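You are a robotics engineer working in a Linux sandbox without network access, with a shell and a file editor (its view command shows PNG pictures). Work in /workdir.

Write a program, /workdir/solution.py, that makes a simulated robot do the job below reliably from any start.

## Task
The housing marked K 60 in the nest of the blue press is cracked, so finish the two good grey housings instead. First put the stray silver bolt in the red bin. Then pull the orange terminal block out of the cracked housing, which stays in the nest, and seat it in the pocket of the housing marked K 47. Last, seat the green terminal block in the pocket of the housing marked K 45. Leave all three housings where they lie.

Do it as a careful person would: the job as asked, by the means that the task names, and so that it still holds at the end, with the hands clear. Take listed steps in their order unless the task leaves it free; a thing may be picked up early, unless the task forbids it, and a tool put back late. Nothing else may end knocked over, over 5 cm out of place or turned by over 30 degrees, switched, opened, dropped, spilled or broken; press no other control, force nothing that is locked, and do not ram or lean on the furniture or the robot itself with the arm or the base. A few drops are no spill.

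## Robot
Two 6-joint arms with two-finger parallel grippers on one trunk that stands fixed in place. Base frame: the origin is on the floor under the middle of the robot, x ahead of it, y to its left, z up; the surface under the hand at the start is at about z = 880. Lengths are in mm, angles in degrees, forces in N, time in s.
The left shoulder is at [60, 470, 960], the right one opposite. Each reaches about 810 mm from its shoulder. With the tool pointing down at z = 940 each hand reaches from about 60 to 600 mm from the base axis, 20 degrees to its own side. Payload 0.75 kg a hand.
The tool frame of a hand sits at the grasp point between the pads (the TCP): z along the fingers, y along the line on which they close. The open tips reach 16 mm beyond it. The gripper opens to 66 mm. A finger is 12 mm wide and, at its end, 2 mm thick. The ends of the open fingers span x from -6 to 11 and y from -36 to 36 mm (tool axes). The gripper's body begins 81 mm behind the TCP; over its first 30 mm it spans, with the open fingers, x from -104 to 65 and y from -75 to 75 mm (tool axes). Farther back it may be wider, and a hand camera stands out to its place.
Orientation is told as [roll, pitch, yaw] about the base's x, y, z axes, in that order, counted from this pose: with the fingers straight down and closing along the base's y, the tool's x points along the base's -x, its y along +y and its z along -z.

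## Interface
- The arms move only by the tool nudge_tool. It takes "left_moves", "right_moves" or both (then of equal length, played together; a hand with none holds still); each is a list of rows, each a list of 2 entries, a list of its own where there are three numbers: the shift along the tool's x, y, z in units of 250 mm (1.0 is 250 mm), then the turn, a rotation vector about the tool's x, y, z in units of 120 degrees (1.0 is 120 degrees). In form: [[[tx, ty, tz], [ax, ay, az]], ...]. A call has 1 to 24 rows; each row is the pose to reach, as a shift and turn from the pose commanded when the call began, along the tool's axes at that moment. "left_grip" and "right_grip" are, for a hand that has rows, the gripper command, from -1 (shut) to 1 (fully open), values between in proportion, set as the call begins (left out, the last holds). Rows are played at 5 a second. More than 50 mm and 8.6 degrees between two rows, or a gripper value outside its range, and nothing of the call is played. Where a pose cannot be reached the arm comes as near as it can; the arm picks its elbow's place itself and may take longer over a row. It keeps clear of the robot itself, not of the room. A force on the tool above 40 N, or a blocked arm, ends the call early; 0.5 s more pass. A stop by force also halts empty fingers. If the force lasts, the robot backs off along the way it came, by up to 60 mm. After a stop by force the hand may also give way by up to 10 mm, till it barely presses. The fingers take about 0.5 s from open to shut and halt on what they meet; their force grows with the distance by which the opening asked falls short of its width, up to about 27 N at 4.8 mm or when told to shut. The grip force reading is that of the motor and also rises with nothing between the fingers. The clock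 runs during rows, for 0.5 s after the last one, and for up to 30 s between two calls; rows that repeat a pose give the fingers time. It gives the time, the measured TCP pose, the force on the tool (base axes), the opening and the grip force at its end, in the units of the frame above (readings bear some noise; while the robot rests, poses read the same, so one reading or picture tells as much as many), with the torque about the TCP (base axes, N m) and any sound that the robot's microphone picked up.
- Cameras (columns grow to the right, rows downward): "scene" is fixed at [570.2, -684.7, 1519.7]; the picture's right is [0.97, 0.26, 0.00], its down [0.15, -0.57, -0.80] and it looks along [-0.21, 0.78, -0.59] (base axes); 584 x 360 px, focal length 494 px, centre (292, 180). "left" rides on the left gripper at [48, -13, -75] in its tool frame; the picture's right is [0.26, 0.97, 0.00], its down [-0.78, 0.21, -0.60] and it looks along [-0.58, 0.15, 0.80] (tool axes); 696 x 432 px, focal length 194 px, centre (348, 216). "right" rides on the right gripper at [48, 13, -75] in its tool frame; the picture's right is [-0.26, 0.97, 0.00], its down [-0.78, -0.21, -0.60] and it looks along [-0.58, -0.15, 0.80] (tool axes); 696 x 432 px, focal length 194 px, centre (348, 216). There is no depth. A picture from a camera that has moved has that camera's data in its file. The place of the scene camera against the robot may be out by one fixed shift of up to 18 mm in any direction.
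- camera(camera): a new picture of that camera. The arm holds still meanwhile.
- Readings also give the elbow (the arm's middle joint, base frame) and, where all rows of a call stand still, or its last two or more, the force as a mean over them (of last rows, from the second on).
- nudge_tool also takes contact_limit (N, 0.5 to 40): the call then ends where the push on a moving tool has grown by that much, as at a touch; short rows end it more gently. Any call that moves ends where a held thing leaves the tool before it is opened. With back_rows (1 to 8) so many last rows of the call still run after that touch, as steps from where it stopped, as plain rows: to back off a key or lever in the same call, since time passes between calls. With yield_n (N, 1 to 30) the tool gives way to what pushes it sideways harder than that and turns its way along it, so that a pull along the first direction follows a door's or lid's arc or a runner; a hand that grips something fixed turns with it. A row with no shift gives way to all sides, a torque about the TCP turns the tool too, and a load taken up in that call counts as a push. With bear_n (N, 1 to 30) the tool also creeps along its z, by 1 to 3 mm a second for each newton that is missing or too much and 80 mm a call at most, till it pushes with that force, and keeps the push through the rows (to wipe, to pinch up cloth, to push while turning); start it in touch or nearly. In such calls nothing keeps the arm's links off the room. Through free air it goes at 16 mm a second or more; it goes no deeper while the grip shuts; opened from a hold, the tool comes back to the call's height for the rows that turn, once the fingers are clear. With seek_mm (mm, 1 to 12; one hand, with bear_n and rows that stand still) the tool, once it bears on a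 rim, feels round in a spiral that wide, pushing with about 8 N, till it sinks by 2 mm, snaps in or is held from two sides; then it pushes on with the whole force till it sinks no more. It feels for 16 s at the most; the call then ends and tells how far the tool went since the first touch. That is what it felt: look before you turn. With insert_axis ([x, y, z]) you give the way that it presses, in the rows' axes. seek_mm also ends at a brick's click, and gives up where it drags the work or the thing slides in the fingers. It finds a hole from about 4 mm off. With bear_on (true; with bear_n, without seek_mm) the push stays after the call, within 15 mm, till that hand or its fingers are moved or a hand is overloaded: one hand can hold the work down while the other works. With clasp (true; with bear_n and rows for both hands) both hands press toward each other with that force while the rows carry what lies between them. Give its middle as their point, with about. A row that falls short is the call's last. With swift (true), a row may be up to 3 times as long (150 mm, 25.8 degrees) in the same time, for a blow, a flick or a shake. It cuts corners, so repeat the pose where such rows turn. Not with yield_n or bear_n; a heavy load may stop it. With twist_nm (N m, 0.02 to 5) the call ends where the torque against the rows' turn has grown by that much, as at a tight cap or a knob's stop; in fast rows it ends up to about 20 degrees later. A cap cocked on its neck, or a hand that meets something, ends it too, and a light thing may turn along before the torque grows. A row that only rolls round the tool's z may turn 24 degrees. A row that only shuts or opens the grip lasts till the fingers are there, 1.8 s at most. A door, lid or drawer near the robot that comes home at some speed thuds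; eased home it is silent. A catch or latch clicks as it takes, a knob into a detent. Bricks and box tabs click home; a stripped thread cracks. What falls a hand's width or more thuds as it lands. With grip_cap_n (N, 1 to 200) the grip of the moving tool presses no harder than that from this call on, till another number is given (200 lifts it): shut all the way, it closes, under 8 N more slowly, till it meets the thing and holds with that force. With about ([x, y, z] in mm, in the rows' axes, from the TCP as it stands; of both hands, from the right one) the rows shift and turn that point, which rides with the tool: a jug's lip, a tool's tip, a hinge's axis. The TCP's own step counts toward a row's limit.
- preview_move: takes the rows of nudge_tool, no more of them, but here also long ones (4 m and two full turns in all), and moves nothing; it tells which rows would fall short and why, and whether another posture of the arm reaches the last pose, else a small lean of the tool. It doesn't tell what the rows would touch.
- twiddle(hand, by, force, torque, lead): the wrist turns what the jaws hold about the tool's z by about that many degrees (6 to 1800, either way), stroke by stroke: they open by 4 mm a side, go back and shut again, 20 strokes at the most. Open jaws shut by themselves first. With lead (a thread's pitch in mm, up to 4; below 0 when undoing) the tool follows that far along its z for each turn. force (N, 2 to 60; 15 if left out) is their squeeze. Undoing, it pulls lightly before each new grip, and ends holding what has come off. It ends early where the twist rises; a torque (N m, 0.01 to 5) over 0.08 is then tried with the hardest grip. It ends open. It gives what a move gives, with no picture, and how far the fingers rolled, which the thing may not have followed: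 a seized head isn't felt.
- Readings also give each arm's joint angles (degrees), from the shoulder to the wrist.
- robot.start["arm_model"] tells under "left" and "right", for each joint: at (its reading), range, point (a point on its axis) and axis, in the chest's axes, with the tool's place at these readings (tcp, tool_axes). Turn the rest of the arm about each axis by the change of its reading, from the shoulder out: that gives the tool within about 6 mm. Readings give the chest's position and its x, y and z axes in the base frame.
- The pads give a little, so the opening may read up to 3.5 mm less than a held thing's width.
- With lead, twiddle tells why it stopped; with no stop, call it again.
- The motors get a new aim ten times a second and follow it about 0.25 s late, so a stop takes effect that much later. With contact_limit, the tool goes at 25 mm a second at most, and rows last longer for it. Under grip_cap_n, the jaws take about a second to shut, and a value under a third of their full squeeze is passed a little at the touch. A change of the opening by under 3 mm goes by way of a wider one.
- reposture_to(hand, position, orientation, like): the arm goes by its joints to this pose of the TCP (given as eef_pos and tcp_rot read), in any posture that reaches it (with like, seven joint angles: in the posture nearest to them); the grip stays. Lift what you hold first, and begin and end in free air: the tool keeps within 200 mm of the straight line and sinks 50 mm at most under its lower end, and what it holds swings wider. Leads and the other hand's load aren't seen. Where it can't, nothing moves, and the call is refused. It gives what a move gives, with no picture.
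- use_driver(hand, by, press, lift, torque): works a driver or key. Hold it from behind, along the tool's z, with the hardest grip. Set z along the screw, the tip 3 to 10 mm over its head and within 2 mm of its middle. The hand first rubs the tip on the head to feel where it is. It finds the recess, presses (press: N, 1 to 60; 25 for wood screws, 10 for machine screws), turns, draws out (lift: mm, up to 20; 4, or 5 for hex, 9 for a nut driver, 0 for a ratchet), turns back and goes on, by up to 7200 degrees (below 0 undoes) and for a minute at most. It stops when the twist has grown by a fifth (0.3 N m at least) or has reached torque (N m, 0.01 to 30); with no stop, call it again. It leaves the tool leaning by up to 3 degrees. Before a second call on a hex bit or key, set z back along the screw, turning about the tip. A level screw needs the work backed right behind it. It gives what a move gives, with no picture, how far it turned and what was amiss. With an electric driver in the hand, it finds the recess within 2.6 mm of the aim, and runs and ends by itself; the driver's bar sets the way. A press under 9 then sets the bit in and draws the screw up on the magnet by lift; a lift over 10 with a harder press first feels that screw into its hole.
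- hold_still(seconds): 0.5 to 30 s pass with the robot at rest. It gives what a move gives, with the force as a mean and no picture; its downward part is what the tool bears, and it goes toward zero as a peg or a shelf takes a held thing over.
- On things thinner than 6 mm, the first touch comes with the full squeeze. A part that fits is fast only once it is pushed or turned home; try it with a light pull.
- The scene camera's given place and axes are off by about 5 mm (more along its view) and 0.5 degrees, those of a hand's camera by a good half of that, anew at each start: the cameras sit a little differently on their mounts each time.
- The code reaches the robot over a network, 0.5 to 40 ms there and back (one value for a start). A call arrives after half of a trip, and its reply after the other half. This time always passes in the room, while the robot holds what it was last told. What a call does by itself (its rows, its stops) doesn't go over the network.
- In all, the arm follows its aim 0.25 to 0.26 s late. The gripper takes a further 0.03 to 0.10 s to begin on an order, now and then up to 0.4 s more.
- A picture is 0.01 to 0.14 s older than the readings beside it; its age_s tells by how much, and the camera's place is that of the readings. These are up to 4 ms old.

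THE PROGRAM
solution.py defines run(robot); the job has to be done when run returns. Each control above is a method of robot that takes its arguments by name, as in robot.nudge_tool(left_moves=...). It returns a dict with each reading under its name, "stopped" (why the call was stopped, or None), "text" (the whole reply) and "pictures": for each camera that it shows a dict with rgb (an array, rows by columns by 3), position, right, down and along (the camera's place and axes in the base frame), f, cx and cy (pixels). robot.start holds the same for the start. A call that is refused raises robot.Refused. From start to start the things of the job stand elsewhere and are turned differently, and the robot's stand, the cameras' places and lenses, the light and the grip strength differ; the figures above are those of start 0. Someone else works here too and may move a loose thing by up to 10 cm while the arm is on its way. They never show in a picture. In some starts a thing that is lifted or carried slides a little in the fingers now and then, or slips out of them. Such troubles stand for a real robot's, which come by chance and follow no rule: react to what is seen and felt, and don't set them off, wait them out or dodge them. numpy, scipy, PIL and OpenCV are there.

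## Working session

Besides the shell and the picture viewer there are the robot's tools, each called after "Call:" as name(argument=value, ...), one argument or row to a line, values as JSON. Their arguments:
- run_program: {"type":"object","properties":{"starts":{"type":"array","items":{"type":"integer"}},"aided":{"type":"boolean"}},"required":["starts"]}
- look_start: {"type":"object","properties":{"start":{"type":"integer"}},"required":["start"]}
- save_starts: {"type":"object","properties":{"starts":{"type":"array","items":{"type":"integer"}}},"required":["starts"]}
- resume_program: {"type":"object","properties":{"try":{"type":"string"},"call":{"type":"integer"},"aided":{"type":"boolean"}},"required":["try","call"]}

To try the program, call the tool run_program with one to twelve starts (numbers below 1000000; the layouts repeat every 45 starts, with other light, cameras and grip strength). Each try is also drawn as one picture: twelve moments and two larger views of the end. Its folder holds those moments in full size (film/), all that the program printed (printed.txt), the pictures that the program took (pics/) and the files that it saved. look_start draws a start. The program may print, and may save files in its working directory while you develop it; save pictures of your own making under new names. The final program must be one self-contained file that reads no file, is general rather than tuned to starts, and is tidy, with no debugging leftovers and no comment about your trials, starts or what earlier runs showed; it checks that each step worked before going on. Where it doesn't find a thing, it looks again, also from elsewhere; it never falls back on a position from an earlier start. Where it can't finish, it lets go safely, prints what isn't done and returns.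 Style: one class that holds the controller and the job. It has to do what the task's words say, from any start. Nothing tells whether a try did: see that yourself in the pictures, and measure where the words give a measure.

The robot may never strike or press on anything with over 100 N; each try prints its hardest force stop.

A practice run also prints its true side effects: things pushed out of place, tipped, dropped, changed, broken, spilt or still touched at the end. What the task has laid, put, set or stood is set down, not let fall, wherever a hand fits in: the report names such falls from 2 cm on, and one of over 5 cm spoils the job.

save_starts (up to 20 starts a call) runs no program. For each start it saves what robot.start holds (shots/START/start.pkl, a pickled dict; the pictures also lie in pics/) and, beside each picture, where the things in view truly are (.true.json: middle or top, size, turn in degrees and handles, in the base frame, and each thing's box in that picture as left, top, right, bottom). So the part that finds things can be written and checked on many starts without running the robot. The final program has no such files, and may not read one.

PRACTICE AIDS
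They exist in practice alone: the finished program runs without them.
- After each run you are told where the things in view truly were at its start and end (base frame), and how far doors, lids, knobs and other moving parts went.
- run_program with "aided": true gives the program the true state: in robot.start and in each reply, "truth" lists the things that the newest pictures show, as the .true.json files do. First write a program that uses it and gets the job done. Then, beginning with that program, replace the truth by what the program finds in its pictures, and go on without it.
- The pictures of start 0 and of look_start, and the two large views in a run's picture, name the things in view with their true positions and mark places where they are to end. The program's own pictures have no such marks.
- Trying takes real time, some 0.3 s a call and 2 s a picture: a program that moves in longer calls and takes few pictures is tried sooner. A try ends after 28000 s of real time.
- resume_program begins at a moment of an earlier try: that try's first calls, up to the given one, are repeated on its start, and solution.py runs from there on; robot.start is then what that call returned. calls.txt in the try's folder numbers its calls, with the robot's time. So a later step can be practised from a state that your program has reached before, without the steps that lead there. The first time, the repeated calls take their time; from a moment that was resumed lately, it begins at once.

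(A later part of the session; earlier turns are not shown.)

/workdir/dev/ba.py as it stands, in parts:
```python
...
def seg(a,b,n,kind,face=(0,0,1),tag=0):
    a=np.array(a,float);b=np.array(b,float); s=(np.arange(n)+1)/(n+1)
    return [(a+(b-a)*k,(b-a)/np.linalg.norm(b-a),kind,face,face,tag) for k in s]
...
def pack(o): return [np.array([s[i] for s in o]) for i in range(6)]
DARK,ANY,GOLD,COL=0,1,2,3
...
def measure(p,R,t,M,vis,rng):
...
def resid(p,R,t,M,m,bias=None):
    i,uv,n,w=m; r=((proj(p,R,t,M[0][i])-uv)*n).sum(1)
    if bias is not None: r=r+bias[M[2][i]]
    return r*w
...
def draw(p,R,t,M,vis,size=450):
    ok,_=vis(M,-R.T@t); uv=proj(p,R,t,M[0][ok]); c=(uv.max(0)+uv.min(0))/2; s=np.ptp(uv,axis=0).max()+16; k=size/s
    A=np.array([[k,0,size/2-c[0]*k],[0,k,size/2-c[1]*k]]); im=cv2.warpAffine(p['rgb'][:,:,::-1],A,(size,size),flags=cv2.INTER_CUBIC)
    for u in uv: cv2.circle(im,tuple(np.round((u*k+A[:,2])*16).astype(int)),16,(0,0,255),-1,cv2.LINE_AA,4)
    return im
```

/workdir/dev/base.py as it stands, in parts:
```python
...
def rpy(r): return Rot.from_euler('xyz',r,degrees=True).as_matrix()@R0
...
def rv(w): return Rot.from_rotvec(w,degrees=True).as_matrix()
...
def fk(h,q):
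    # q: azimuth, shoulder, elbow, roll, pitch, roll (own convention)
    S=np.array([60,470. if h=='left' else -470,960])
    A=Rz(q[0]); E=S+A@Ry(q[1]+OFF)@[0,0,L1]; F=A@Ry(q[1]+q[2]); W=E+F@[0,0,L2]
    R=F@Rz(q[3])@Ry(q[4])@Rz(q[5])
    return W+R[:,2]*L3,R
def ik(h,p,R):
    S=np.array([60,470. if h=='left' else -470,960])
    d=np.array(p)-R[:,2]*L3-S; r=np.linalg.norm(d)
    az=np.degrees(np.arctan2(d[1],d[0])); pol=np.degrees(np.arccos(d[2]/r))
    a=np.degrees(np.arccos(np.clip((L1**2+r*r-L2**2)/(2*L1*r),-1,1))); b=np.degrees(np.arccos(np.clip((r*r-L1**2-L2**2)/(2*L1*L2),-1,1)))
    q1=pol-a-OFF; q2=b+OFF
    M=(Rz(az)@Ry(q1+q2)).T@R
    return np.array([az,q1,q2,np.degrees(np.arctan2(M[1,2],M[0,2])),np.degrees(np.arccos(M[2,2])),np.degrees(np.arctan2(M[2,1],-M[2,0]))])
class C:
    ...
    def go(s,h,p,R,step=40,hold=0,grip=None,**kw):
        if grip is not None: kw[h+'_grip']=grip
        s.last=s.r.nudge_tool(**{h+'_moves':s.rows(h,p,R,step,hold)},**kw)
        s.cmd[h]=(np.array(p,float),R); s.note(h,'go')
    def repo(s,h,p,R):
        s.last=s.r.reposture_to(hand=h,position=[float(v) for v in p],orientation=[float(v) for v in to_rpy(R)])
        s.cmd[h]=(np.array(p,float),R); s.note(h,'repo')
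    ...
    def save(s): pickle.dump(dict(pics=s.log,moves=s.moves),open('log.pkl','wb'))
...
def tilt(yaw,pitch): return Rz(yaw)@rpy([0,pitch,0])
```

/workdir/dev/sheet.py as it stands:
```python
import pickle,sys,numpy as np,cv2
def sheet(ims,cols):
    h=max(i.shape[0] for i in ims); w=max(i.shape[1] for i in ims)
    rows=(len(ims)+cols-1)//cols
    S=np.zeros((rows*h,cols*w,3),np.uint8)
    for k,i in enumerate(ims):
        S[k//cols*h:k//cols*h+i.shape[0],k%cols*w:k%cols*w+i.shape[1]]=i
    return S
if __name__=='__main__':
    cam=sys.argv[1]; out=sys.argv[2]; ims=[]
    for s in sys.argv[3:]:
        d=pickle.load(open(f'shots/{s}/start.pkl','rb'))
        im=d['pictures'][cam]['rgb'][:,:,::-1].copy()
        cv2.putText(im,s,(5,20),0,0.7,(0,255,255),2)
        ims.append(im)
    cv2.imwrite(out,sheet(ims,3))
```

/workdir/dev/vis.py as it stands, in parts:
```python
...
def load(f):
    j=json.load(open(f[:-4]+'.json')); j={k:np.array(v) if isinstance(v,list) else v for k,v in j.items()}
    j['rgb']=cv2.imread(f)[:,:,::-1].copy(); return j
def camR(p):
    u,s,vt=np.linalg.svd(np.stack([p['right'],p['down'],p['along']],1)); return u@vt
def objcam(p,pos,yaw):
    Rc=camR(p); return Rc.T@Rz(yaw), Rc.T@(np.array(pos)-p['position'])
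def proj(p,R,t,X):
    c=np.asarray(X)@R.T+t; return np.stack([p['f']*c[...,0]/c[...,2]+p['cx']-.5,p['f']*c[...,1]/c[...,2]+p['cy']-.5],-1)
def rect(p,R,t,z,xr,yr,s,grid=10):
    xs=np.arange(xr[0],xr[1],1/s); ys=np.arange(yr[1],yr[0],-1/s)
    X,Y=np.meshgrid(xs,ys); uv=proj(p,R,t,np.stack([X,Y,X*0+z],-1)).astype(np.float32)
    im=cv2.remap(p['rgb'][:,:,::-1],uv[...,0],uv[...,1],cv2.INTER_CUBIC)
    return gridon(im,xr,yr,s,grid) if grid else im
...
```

View /workdir/view/b.png

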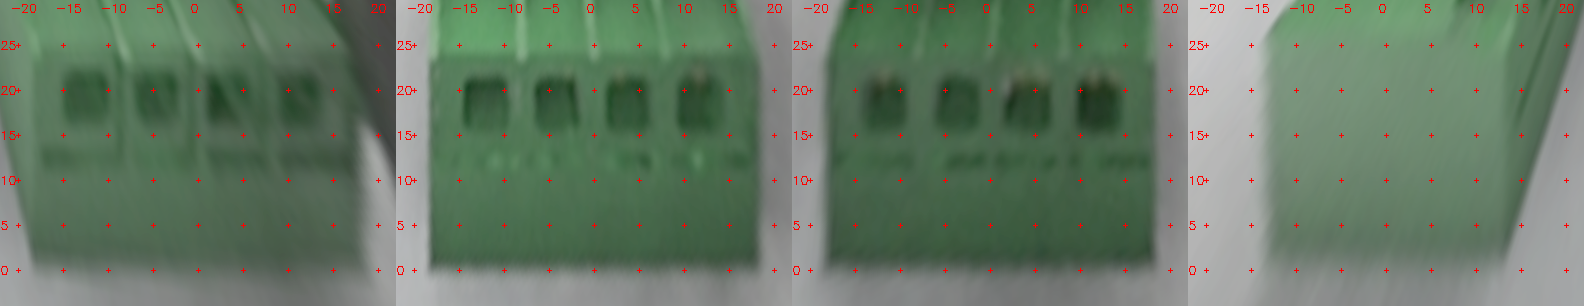

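View /workdir/view/a.png

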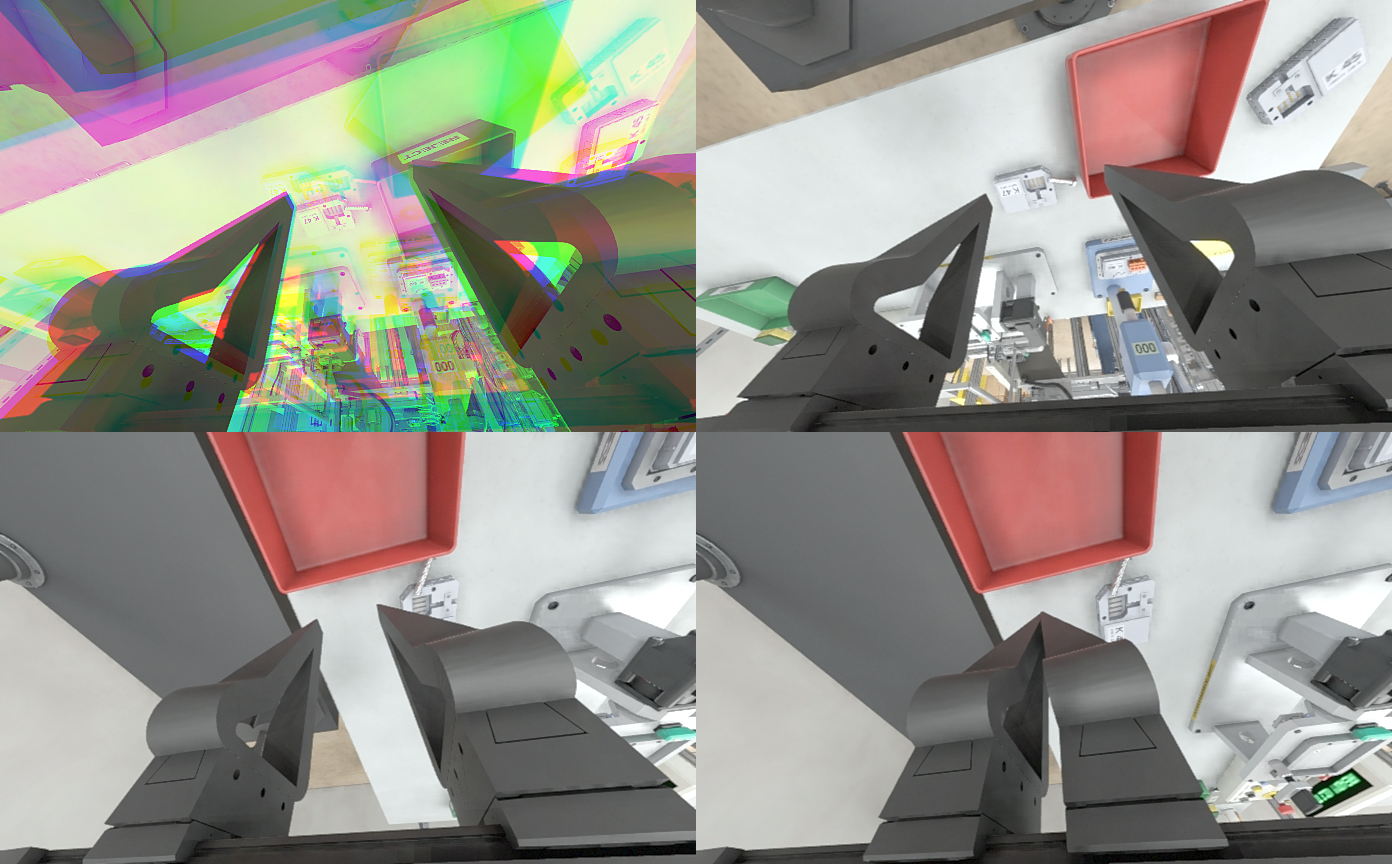

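```bash
cd /workdir/dev; cat > ba_f.py <<'E'
from ba import *
from scipy.sparse import lil_matrix
FP=dict(z=16,xa=-1,xb=6,ty=0,ix=-17,iy=2,ox=24,oy=14,oy0=1)
def fing(q,op=66):
    g=type('g',(),q); o=[]
    for s in(1,-1):
        y=op/2
        L=[((g.ix,s*(y+g.iy),-34),(g.xa,s*(y+g.ty),g.z),16),((g.xa,s*(y+g.ty),g.z),(g.xb,s*(y+g.ty),g.z),4),((g.xb,s*(y+g.oy0),g.z),(g.ox,s*(y+g.oy),-24),16)]
        for a,b,n in L: o+=seg(*((a,b) if s<0 else (b,a)),n,DARK)
    return pack(o)
fvis=lambda M,eye:(np.ones(len(M[0]),bool),np.ones(len(M[0])))
V=[];N=[]
for s in range(30):
  d=pickle.load(open(f'../shots/{s}/start.pkl','rb'))
  for h in('left','right'):
    Rt=rpy(d[h+'_tcp_rot']); p=d['pictures'][h]; p['hid']=np.zeros((432,696),bool); p['im']=np.minimum(p['rgb'],120).astype(np.float32)
    R=camR(p).T@Rt; t=camR(p).T@(d[h+'_eef_pos']-p['position']); N.append((R,-R.T@t)); V.append(p)
def pose(j,y): R=rv(y[:3])@N[j][0]; return R,-R@(N[j][1]+y[3:])
P=dict(FP); keys=list(P); nk=len(keys); Y=np.zeros((60,6))
for rng in(14,10,6,4,2,2):
    M=fing(P); ms=[measure(p,*pose(j,Y[j]),M,fvis,rng) for j,p in enumerate(V)]
    def f(x):
        M=fing(dict(zip(keys,x))); o=[]
        for j,p in enumerate(V):
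            y=x[nk+6*j:nk+6*j+6]; r=resid(p,*pose(j,y),M,ms[j]); c=rng*.25
            o+=[np.sign(r)*c*np.sqrt(np.log1p((r/c)**2)),y[:3]/.3*.4,y[3:]/2.5*.4]
        return np.concatenate(o)
    S=lil_matrix((sum(len(m[0])+6 for m in ms),nk+360)); S[:,:nk]=1; a=0
    for j,m in enumerate(ms): S[a:a+len(m[0])+6,nk+6*j:nk+6*j+6]=1; a+=len(m[0])+6
    r=least_squares(f,np.r_[list(P.values()),Y.ravel()],jac_sparsity=S,max_nfev=40); P=dict(zip(keys,r.x)); Y=r.x[nk:].reshape(60,6)
    print(np.median(abs(r.fun)),{k:round(float(v),2) for k,v in P.items()},Y.mean(0),Y.std(0))
print(Y[0::2].mean(0),Y[1::2].mean(0),abs(Y).max(0))
print(np.mean([n[1] for n in N[0::2]],0),np.mean([n[1] for n in N[1::2]],0))
cv2.imwrite('../view/b.png',sheet([draw(V[j],*pose(j,Y[j]),fing(P),fvis,450)[90:360] for j in range(4)],4))
E
python3 ba_f.py
python3 - <<'E'
from vis import *
# press, rectified on the vertical plane through the ram and on level planes
ims=[]
def plane(p,o,ex,ey,xr,yr,s):
    Rc=camR(p); Ro=np.array([ex,ey,np.cross(ex,ey)],float).T
    return rect(p,Rc.T@Ro,Rc.T@(np.array(o)-p['position']),0,xr,yr,s,50)
for s,sh in((14,0),(16,-50),(18,0),(13,-100),(8,-50),(1,-100)):
    p=pickle.load(open(f'../shots/{s}/start.pkl','rb'))['pictures']['scene']
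    R,t=objcam(p,[0,sh,0],0); c=proj(p,R,t,[720,-77,1020]); k=2.4
    A=np.array([[k,0,300-c[0]*k],[0,k,330-c[1]*k]]); im=cv2.warpAffine(p['rgb'][:,:,::-1],A,(600,560),flags=cv2.INTER_CUBIC)
    for lo,hi in[((605,-130,880),(835,30,902)),((620,-115,902),(720,15,916)),((660,-104,1055),(820,-50,1125)),((670,-91,985),(698,-63,1055)),((700,-50,1083),(728,-22,1111)),((644.5,-46.5,930),(671.5,-9.5,944))]:
        B=np.array([[x,y,z] for x in(lo[0],hi[0]) for y in(lo[1],hi[1]) for z in(lo[2],hi[2])]); u=(proj(p,R,t,B)*k+A[:,2]).astype(int)
        for i in range(8):
            for b in(1,2,4):
                if not i&b: cv2.line(im,tuple(u[i]),tuple(u[i|b]),(0,0,255),1)
    ims.append(im)
cv2.imwrite('../view/a.png',sheet(ims,3))
E
```

```text
0.33955244561606335 {'z': 27.2, 'xa': -7.13, 'xb': 3.55, 'ty': 3.82, 'ix': -24.96, 'iy': 7.33, 'ox': 16.14, 'oy': 87.06, 'oy0': -9.04} [-0.1   0.38 -0.07  0.01  0.29  0.27] [1.03 0.96 0.82 2.46 1.93 2.7 ]
0.3153021782587608 {'z': -10.44, 'xa': 13.17, 'xb': 25.09, 'ty': -9.65, 'ix': 6.84, 'iy': -8.35, 'ox': 1.12, 'oy': 196.44, 'oy0': -68.34} [-0.11  0.17 -0.08  0.   -0.11 -0.33] [0.34 0.71 1.21 1.6  3.78 1.99]
0.14719957983737003 {'z': -2.08, 'xa': 8.05, 'xb': 19.29, 'ty': -6.45, 'ix': -3.67, 'iy': -3.21, 'ox': 19.31, 'oy': 7.63, 'oy0': -37.1} [ 0.01  0.02  0.09 -0.   -0.33 -0.3 ] [0.21 0.18 0.31 1.78 2.74 2.23]
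0.1359887711704662 {'z': 11.48, 'xa': 0.88, 'xb': 31.75, 'ty': -1.68, 'ix': -16.0, 'iy': 2.95, 'ox': 12.45, 'oy': 45.47, 'oy0': -120.2} [-0.    0.02  0.06  0.   -0.33  0.15] [0.18 0.24 0.27 2.08 1.78 2.57]
0.117932277838834 {'z': 8.52, 'xa': 2.37, 'xb': 34.67, 'ty': -2.7, 'ix': -13.37, 'iy': 1.64, 'ox': 8.63, 'oy': 64.19, 'oy0': -127.56} [ 0.    0.05  0.01  0.   -0.29  0.03] [0.15 0.14 0.18 2.   1.82 2.48]
0.11443407859974322 {'z': 10.21, 'xa': 1.46, 'xb': 41.89, 'ty': -2.1, 'ix': -14.88, 'iy': 2.39, 'ox': -0.12, 'oy': 107.24, 'oy0': -166.27} [ 0.    0.04  0.03  0.   -0.31  0.08] [0.15 0.15 0.18 2.03 1.74 2.46]
[ 0.1   0.03  0.04  0.27  0.39 -0.17] [-0.1   0.05  0.03 -0.27 -1.01  0.34] [0.31 0.37 0.46 5.28 4.52 6.2 ]
[ 48.17 -12.54 -74.1 ] [ 48.05  12.87 -75.  ]
```

View /workdir/view/b.png

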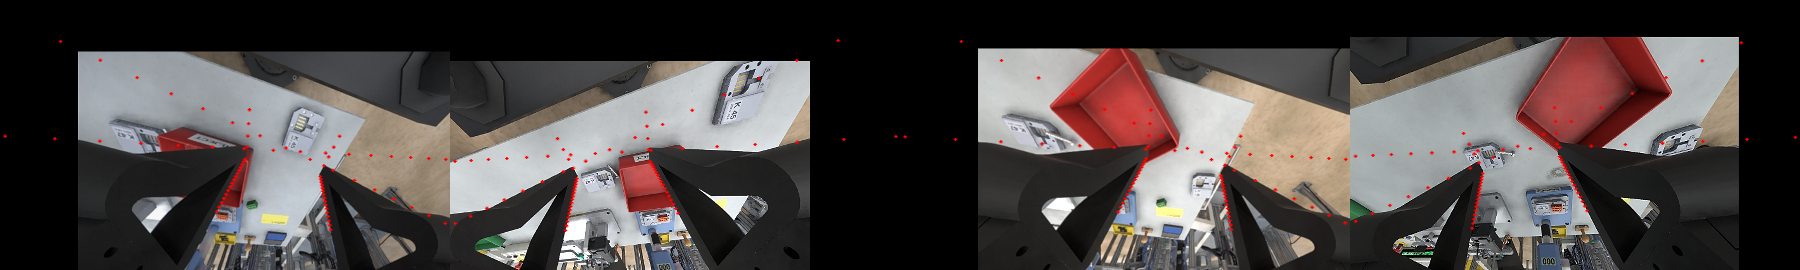

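View /workdir/view/a.png

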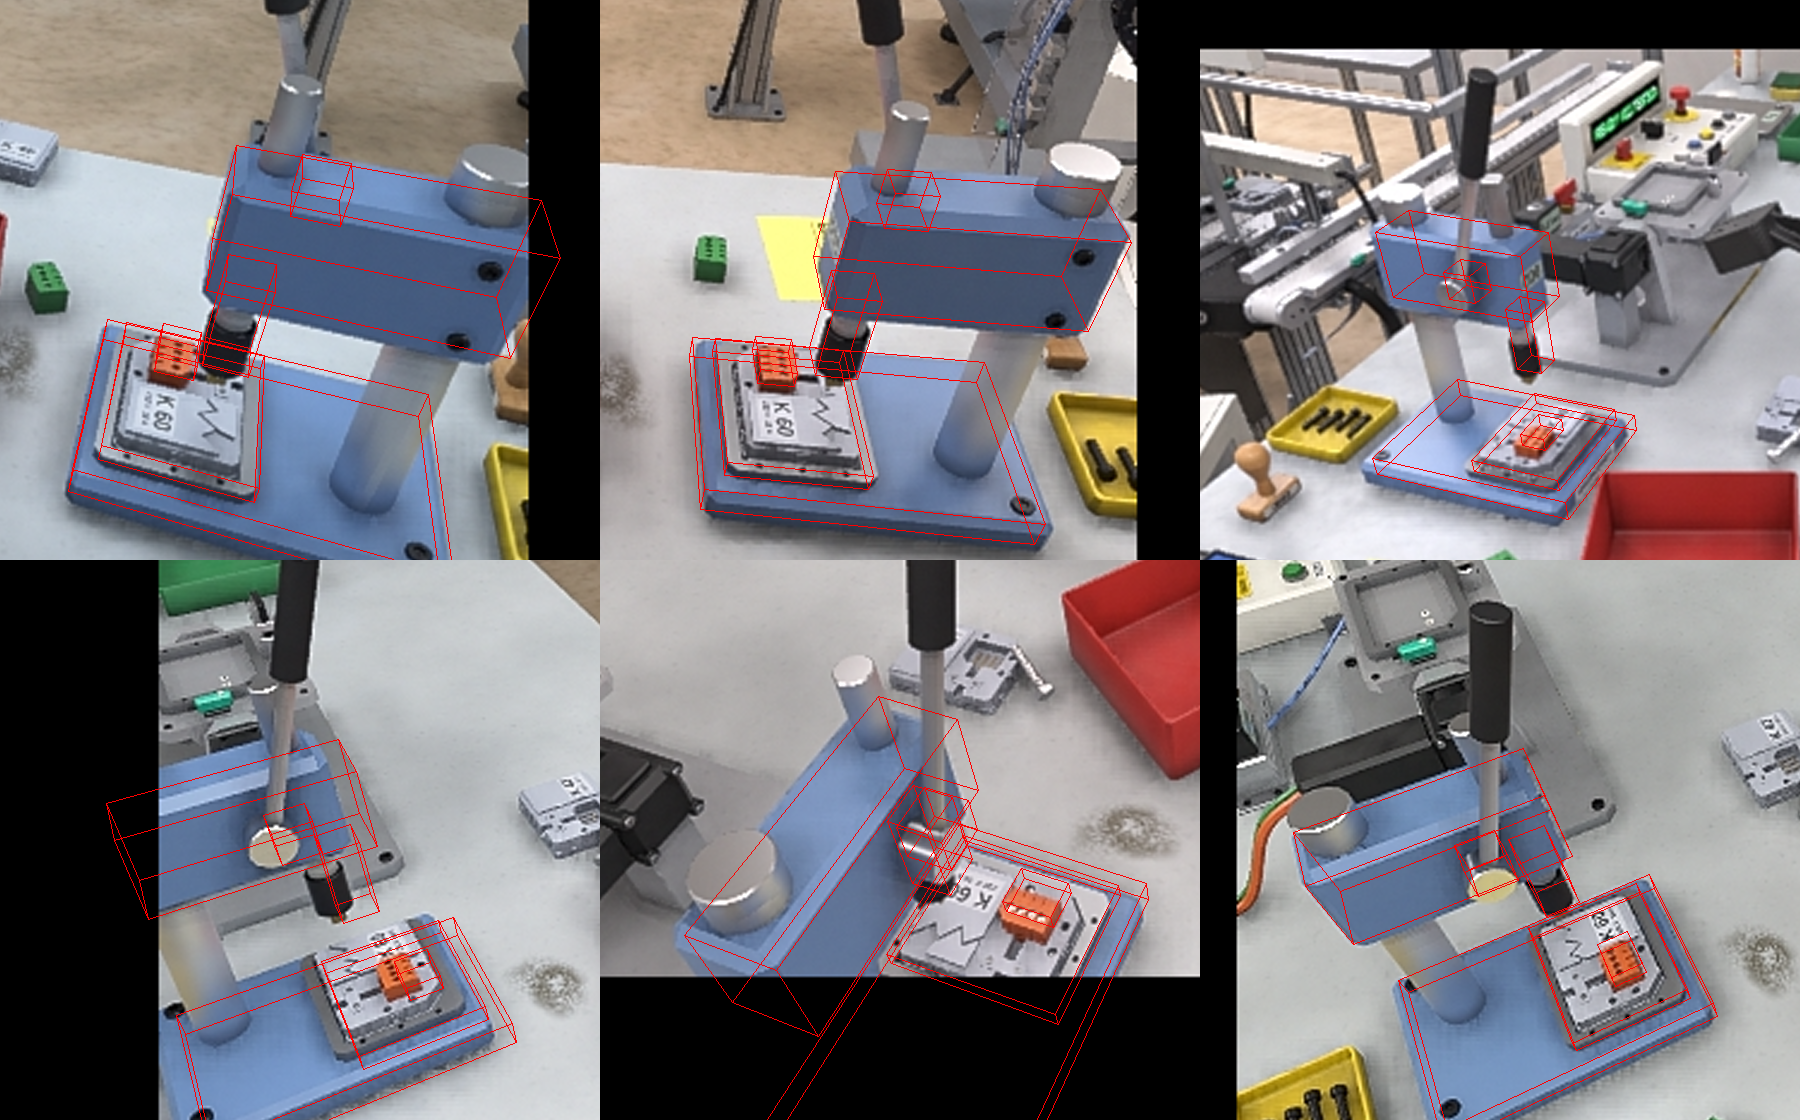

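```bash
cd /workdir/dev; python3 - <<'E'
from ba import *
# mean finger silhouette over all starts, right camera
A=np.mean([pickle.load(open(f'../shots/{s}/start.pkl','rb'))['pictures']['right']['rgb'].max(2)<70 for s in range(30)],0)
d=pickle.load(open('../shots/0/start.pkl','rb')); p=d['pictures']['right']; R=camR(p).T@rpy(d['right_tcp_rot']); t=-R@[48.1,12.8,-74.6]
p['rgb']=np.repeat((255-A*255).astype(np.uint8)[...,None],3,2)
Rs=np.array([[1,0,0],[0,0,1],[0,-1,0]]).T
cv2.imwrite('../view/b.png',sheet([rect(p,R@Rs,t,y,(-35,45),(-65,25),5) for y in(33,-33)],2))
E
```

```text
(no output)
```

View /workdir/view/b.png

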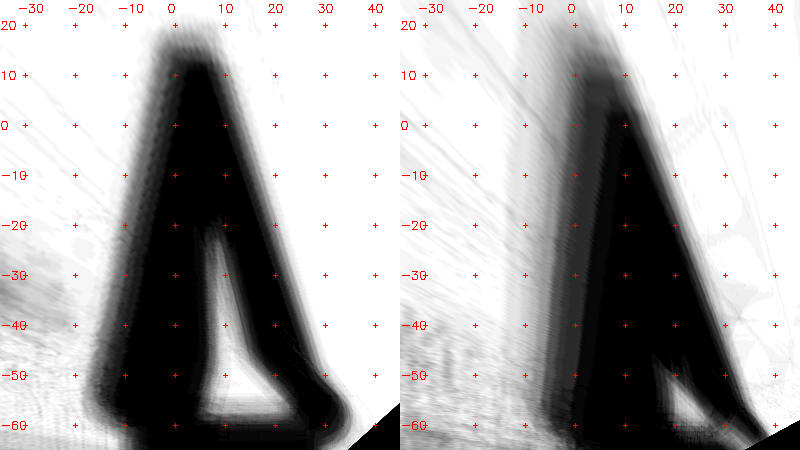

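```bash
cd /workdir/dev; sed -i 's/^FP=.*/FP=dict(z=16,xa=-2,xb=6,ty=0,ix=-15,iy=2.5,ox=17,oy=14,oy0=1)/; s/M=fing(dict(zip(keys,x))); o=\[\]/M=fing(dict(zip(keys,x))); o=[(x[:nk]-list(FP.values()))*rng**2*.05]/; s/for rng in(14,10,6,4,2,2)/for rng in(14,10,6,4,3,2,2,2)/' ba_f.py; python3 ba_f.py | tail -4
```

```text
Traceback (most recent call last):
  File "/workdir/dev/ba_f.py", line 30, in <module>
    r=least_squares(f,np.r_[list(P.values()),Y.ravel()],jac_sparsity=S,max_nfev=40); P=dict(zip(keys,r.x)); Y=r.x[nk:].reshape(60,6)
ValueError: `jac_sparsity` has wrong shape.
```

View /workdir/view/b.png

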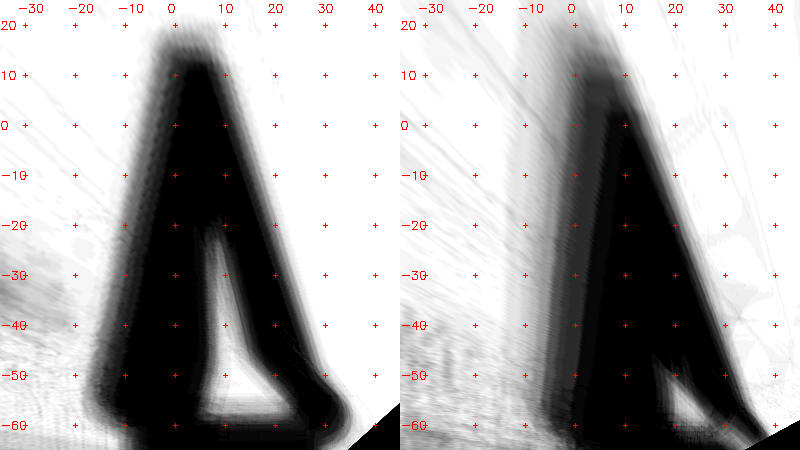

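```bash
cd /workdir/dev; sed -i 's/S=lil_matrix((sum/S=lil_matrix((nk+sum/; s/S\[:,:nk\]=1; a=0/S[:,:nk]=1; a=nk/' ba_f.py; python3 ba_f.py | tail -4
```

```text
0.09618814484275509 {'z': 11.62, 'xa': 0.54, 'xb': 8.75, 'ty': -1.53, 'ix': -16.16, 'iy': 3.05, 'ox': 16.49, 'oy': 17.06, 'oy0': 3.05} [ 0.    0.02  0.01 -0.1  -0.26  0.08] [0.14 0.17 0.21 2.03 1.77 2.59]
0.09688575326486394 {'z': 11.66, 'xa': 0.52, 'xb': 8.76, 'ty': -1.52, 'ix': -16.14, 'iy': 3.04, 'ox': 16.51, 'oy': 16.98, 'oy0': 3.02} [-0.    0.03  0.01 -0.1  -0.24  0.08] [0.14 0.17 0.21 2.02 1.78 2.59]
[ 0.03  0.03  0.04  0.04  0.3  -0.14] [-0.03  0.04 -0.02 -0.23 -0.79  0.29] [0.33 0.6  0.95 5.29 4.12 6.89]
[ 48.17 -12.54 -74.1 ] [ 48.05  12.87 -75.  ]
```

View /workdir/view/b.png

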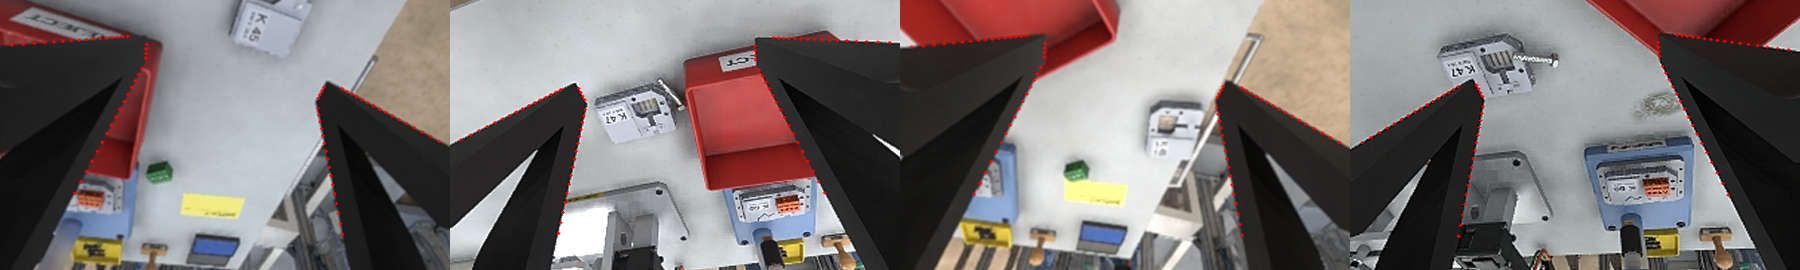

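```bash
cd /workdir/dev; sed -i 's/(x\[:nk\]-list(FP.values()))\*rng\*\*2\*.05/(x[:nk]-list(FP.values()))*(rng**2*.05+np.array([0,0,0,30,0,0,0,0,3]))/' ba_f.py; python3 ba_f.py | tail -3|head -2
cd ..
cat > solution.py <<'E'
import sys; sys.path.insert(0,'/workdir/dev')
from base import *
def run(robot):
    c=C(robot); V=rpy([0,0,0])
    for h,p,R in (('right',[418,-300,1000.],V),('left',[640,130,1050.],tilt(0,-60))):
        c.repo(h,p,R); q=ik(h,p,R)
        for k in range(6): c.go(h,p,R,hold=8)
        for js in ([0,2],[1,5],[3,4]):
            for st,n in ((.15,12),(0,5),(-.15,20),(0,5),(.15,8)):
                for k in range(n):
                    q[js]+=st; c.go(h,*fk(h,q),hold=0 if st else 5)
    c.save(); print(' '*3000)
E
cat > dev/plot.py <<'E'
import numpy as np,cv2
def plot(series,w=900,h=200,title=''):
    im=np.full((h,w,3),255,np.uint8); X=np.concatenate([s[0] for s in series]); Y=np.concatenate([s[1] for s in series])
    fx=lambda x:(40+(np.array(x)-X.min())/np.ptp(X)*(w-50)); fy=lambda y:(h-15-(np.array(y)-Y.min())/(np.ptp(Y)+1e-9)*(h-30))
    st=10**np.floor(np.log10(np.ptp(Y)+1e-9)); st=st/2 if np.ptp(Y)/st<4 else st
    for y in np.arange(np.ceil(Y.min()/st)*st,Y.max(),st):
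        cv2.line(im,(40,int(fy(y))),(w,int(fy(y))),(225,225,225)); cv2.putText(im,'%.3g'%y,(0,int(fy(y))+4),0,.4,(0,0,0))
    for s,c in zip(series,[(200,0,0),(0,0,220),(0,150,0),(0,0,0),(200,0,200),(0,150,200)]):
        P=np.stack([fx(s[0]),fy(s[1])],1).astype(np.int32); cv2.polylines(im,[P],False,c,1,cv2.LINE_AA)
        for p in P: cv2.circle(im,tuple(p),1,c,-1)
    cv2.putText(im,title+' x %.1f..%.1f'%(X.min(),X.max()),(50,12),0,.45,(0,0,0)); return im
E
```

```text
0.10535512067489176 {'z': 15.85, 'xa': -1.58, 'xb': 8.0, 'ty': -0.01, 'ix': -18.2, 'iy': 4.17, 'ox': 16.7, 'oy': 16.92, 'oy0': 1.41} [-0.03  0.03  0.02  0.03 -0.29 -0.05] [0.14 0.18 0.36 2.05 1.69 2.77]
[-0.   -0.    0.28  0.21 -0.37 -0.4 ] [-0.06  0.07 -0.24 -0.15 -0.22  0.29] [0.36 0.62 1.22 5.26 3.65 7.1 ]
```

Call:
run_program(
  starts=[1],
  aided=true,
)

```text
start 1: the program ran to its end; ended at 311 s after 314 calls; force stops 0; side effects: none; picture: runs/006_start1/film.png
truly, at the start (base frame, mm): bolt middle [424.0, -260.0, 899.0], turned -118.0 degrees; red reject bin middle [331.0, -65.0, 920.0], turned 131.0 degrees; terminal block middle [658.0, -128.0, 931.0], turned -90.0 degrees; K 47 pocket top [418.0, -309.0, 888.0], turned -90.0 degrees; terminal block middle [642.0, 45.0, 893.0], turned -56.0 degrees; K 45 pocket top [486.0, 170.0, 888.0], turned 10.0 degrees; switch housing middle [430.0, -331.0, 892.0], turned -90.0 degrees; switch housing middle [506.0, 186.0, 892.0], turned 10.0 degrees; press lever middle [679.0, -132.0, 1196.0], turned to -0.0 degrees (shut 0.0, open 70.0); press ram middle [684.0, -177.0, 1074.0], slid to -0.0 (shut -1.0, open 52.0); cracked housing middle [670.0, -150.0, 922.0], turned -90.0 degrees
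truly, at the end (base frame, mm): bolt middle [424.0, -260.0, 899.0], turned -118.0 degrees; red reject bin middle [331.0, -65.0, 920.0], turned 131.0 degrees; terminal block middle [658.0, -128.0, 931.0], turned -90.0 degrees; K 47 pocket top [418.0, -309.0, 888.0], turned -90.0 degrees; terminal block middle [642.0, 45.0, 893.0], turned -56.0 degrees; K 45 pocket top [486.0, 170.0, 888.0], turned 10.0 degrees; switch housing middle [430.0, -331.0, 892.0], turned -90.0 degrees; batch card middle [720.0, 90.0, 880.0], turned -86.0 degrees; switch housing middle [506.0, 186.0, 892.0], turned 10.0 degrees; ink pad middle [900.0, 130.0, 888.0], turned -90.0 degrees; marking die middle [684.0, -177.0, 987.0], slid to -0.0 (shut 0.0, open 11.0); cracked housing middle [670.0, -150.0, 922.0], turned -90.0 degrees; press lever middle [679.0, -132.0, 1196.0], turned to -0.0 degrees (shut 0.0, open 70.0); press ram middle [684.0, -177.0, 1074.0], slid to -0.0 (shut -1.0, open 52.0); rubber stamp middle [910.0, -10.0, 919.0], turned -90.0 degrees; test fixture clamp middle [638.0, -613.0, 1064.0], turned to 0.0 degrees (shut 90.0, open 0.0)
truly, parts that move: press lever turns from 0 (shut) to 70 (open) degrees: -0 at the start, -0 to -0 on the way, -0 at the end; press ram slides from -1 (shut) to 52 (open) mm: -0 at the start, -0 to -0 on the way, -0 at the end; test fixture clamp turns from 90 (shut) to 0 (open) degrees: 0 at the start, 0 to 0 on the way, 0 at the end; test fixture tilting table turns from 0 (shut) to 65 (open) degrees: 0 at the start, 0 to 0 on the way, 0 at the end; marking die slides from 0 (shut) to 11 (open) mm: -0 at the start, -0 to -0 on the way, -0 at the end
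```

```bash
cd /workdir/dev; python3 - <<'E'
from vis import *
from plot import plot
L=pickle.load(open(sorted(glob.glob('../runs/*/log.pkl'))[-1],'rb'))['moves']; ims=[]
for j in range(6):
  for h in('right','left'):
    M=[m for m in L if m['h']==h]; t=[m['r']['time_s'] for m in M]
    qc=np.array([ik(h,*m['cmd']) for m in M]); qm=np.array([ik(h,m['r'][h+'_eef_pos'],rpy(m['r'][h+'_tcp_rot'])) for m in M])
    qr=np.array([m['r'][h+'_joint angles'] for m in M])[:,[0,1,3,4,5,6]]*([-1,1,1,-1,1,-1] if h=='left' else 1)
    ims.append(plot([(t,qc[:,j]-qc[0,j]),(t,qm[:,j]-qc[0,j]),(t,qr[:,j]-qc[0,j])],title=f'{h} {j}'))
cv2.imwrite('../view/a.png',sheet(ims,2))
E
```

```text
(no output)
```

View /workdir/view/a.png

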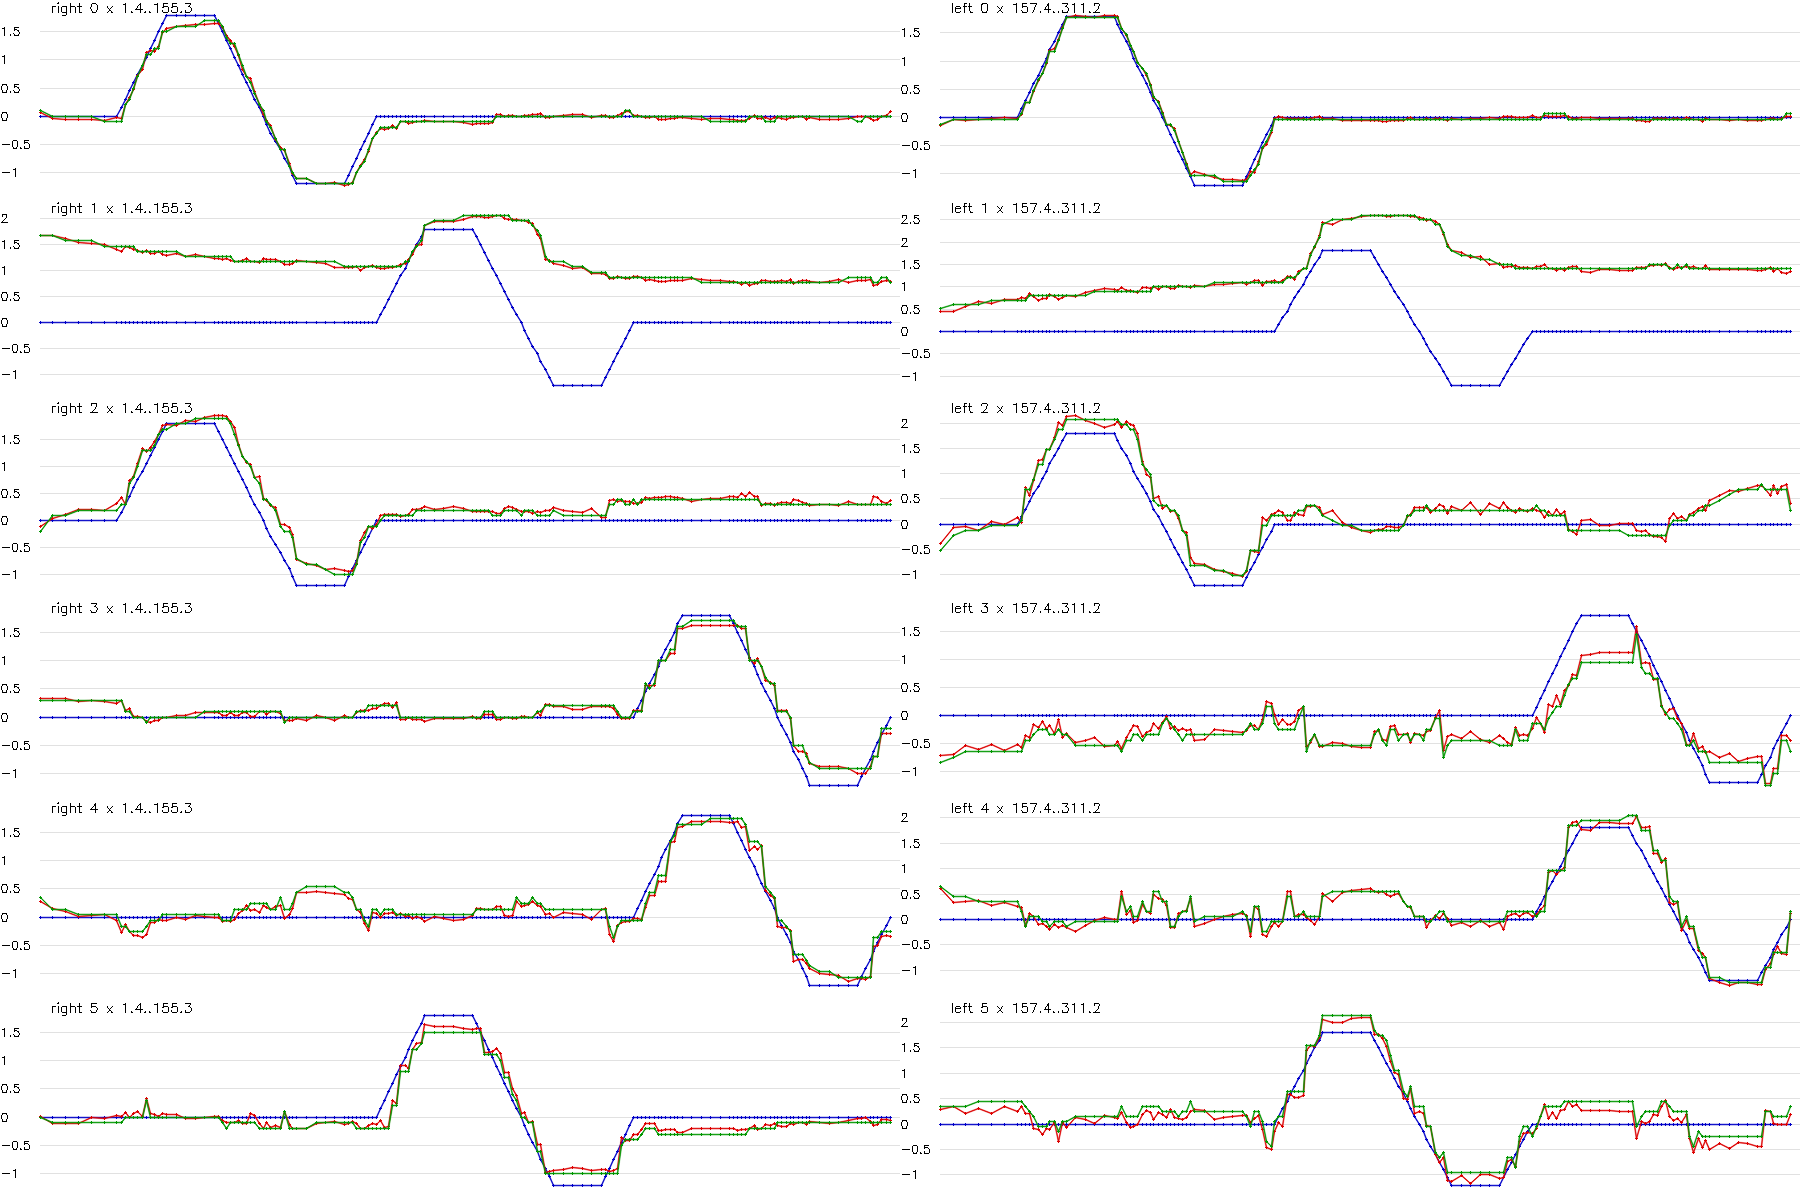

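```bash
cd /workdir
cd dev; python3 - <<'E'
from vis import *
ims=[]
for s,sh in((3,0),(9,100),(20,0),(19,0)):
    p=pickle.load(open(f'../shots/{s}/start.pkl','rb'))['pictures']['scene']
    R,t=objcam(p,[0,sh,880],0); ims.append(rect(p,R,t,0,(100,900),(-700,500),.55,100))
cv2.imwrite('../view/a.png',sheet(ims,4))
S={}
for s in range(30):
  d=pickle.load(open(f'../shots/{s}/start.pkl','rb'))
  for c in('scene','left','right'):
    rgb=d['pictures'][c]['rgb'].astype(np.float32)
    m=(np.ptp(rgb,axis=2)<.2*rgb.max(2))&(rgb.max(2)>110)&(rgb.max(2)<250); w=np.median(rgb[m],0)
    S.setdefault('white',[]).append(w)
    hsv=cv2.cvtColor(rgb/w,cv2.COLOR_RGB2HSV); hsv[...,0]=(hsv[...,0]+60)%360-60
    for t in json.load(open(f'../shots/{s}/pics/000_{c}.true.json'))['things']:
        n={'red reject bin':'bin','terminal block':'orange' if t.get('centre',[0,0,0])[2]>900 else 'green','press ram':'blue'}.get(t['name'])
        if n and 'box' in t:
            b=t['box']; a=hsv[b[1]:b[3],b[0]:b[2]].reshape(-1,3); h0={'bin':0,'orange':15,'green':125,'blue':215}[n]
            a=a[(a[:,1]>.3)&(abs(a[:,0]-h0)<30)&(a[:,2]>.15)]
            if len(a)>40: S.setdefault(n,[]).append(np.percentile(a,[10,50,90],axis=0).T.ravel())
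for n,v in S.items(): print(n,len(v)); print(np.percentile(v,[2,50,98],axis=0))
E
```

```text
white 90
[[152.68 153.68 149.56]
 [185.   186.   185.  ]
 [217.88 223.44 229.44]]
bin 90
[[-8.37 -4.89 -2.66  0.45  0.56  0.64  0.37  0.54  0.71]
 [ 0.51  1.32  2.11  0.55  0.65  0.8   0.52  0.77  1.02]
 [ 1.32  2.23  3.27  0.62  0.72  0.86  0.68  0.96  1.2 ]]
orange 83
[[ 5.44 14.01 15.31  0.36  0.5   0.64  0.36  0.81  1.1 ]
 [10.08 15.71 17.2   0.41  0.6   0.77  0.46  0.99  1.21]
 [12.02 17.65 19.96  0.51  0.69  0.94  0.69  1.17  1.37]]
green 60
[[111.39 121.85 123.94   0.31   0.35   0.42   0.26   0.41   0.78]
 [124.11 126.34 129.72   0.33   0.41   0.49   0.38   0.61   0.91]
 [143.92 147.76 152.42   0.41   0.49   0.62   0.59   0.9    1.1 ]]
blue 74
[[214.66 216.2  217.71   0.31   0.36   0.38   0.33   0.55   0.75]
 [216.65 217.91 219.41   0.33   0.38   0.4    0.56   0.68   0.89]
 [217.83 219.69 221.34   0.38   0.48   0.5    0.75   0.99   1.36]]
```

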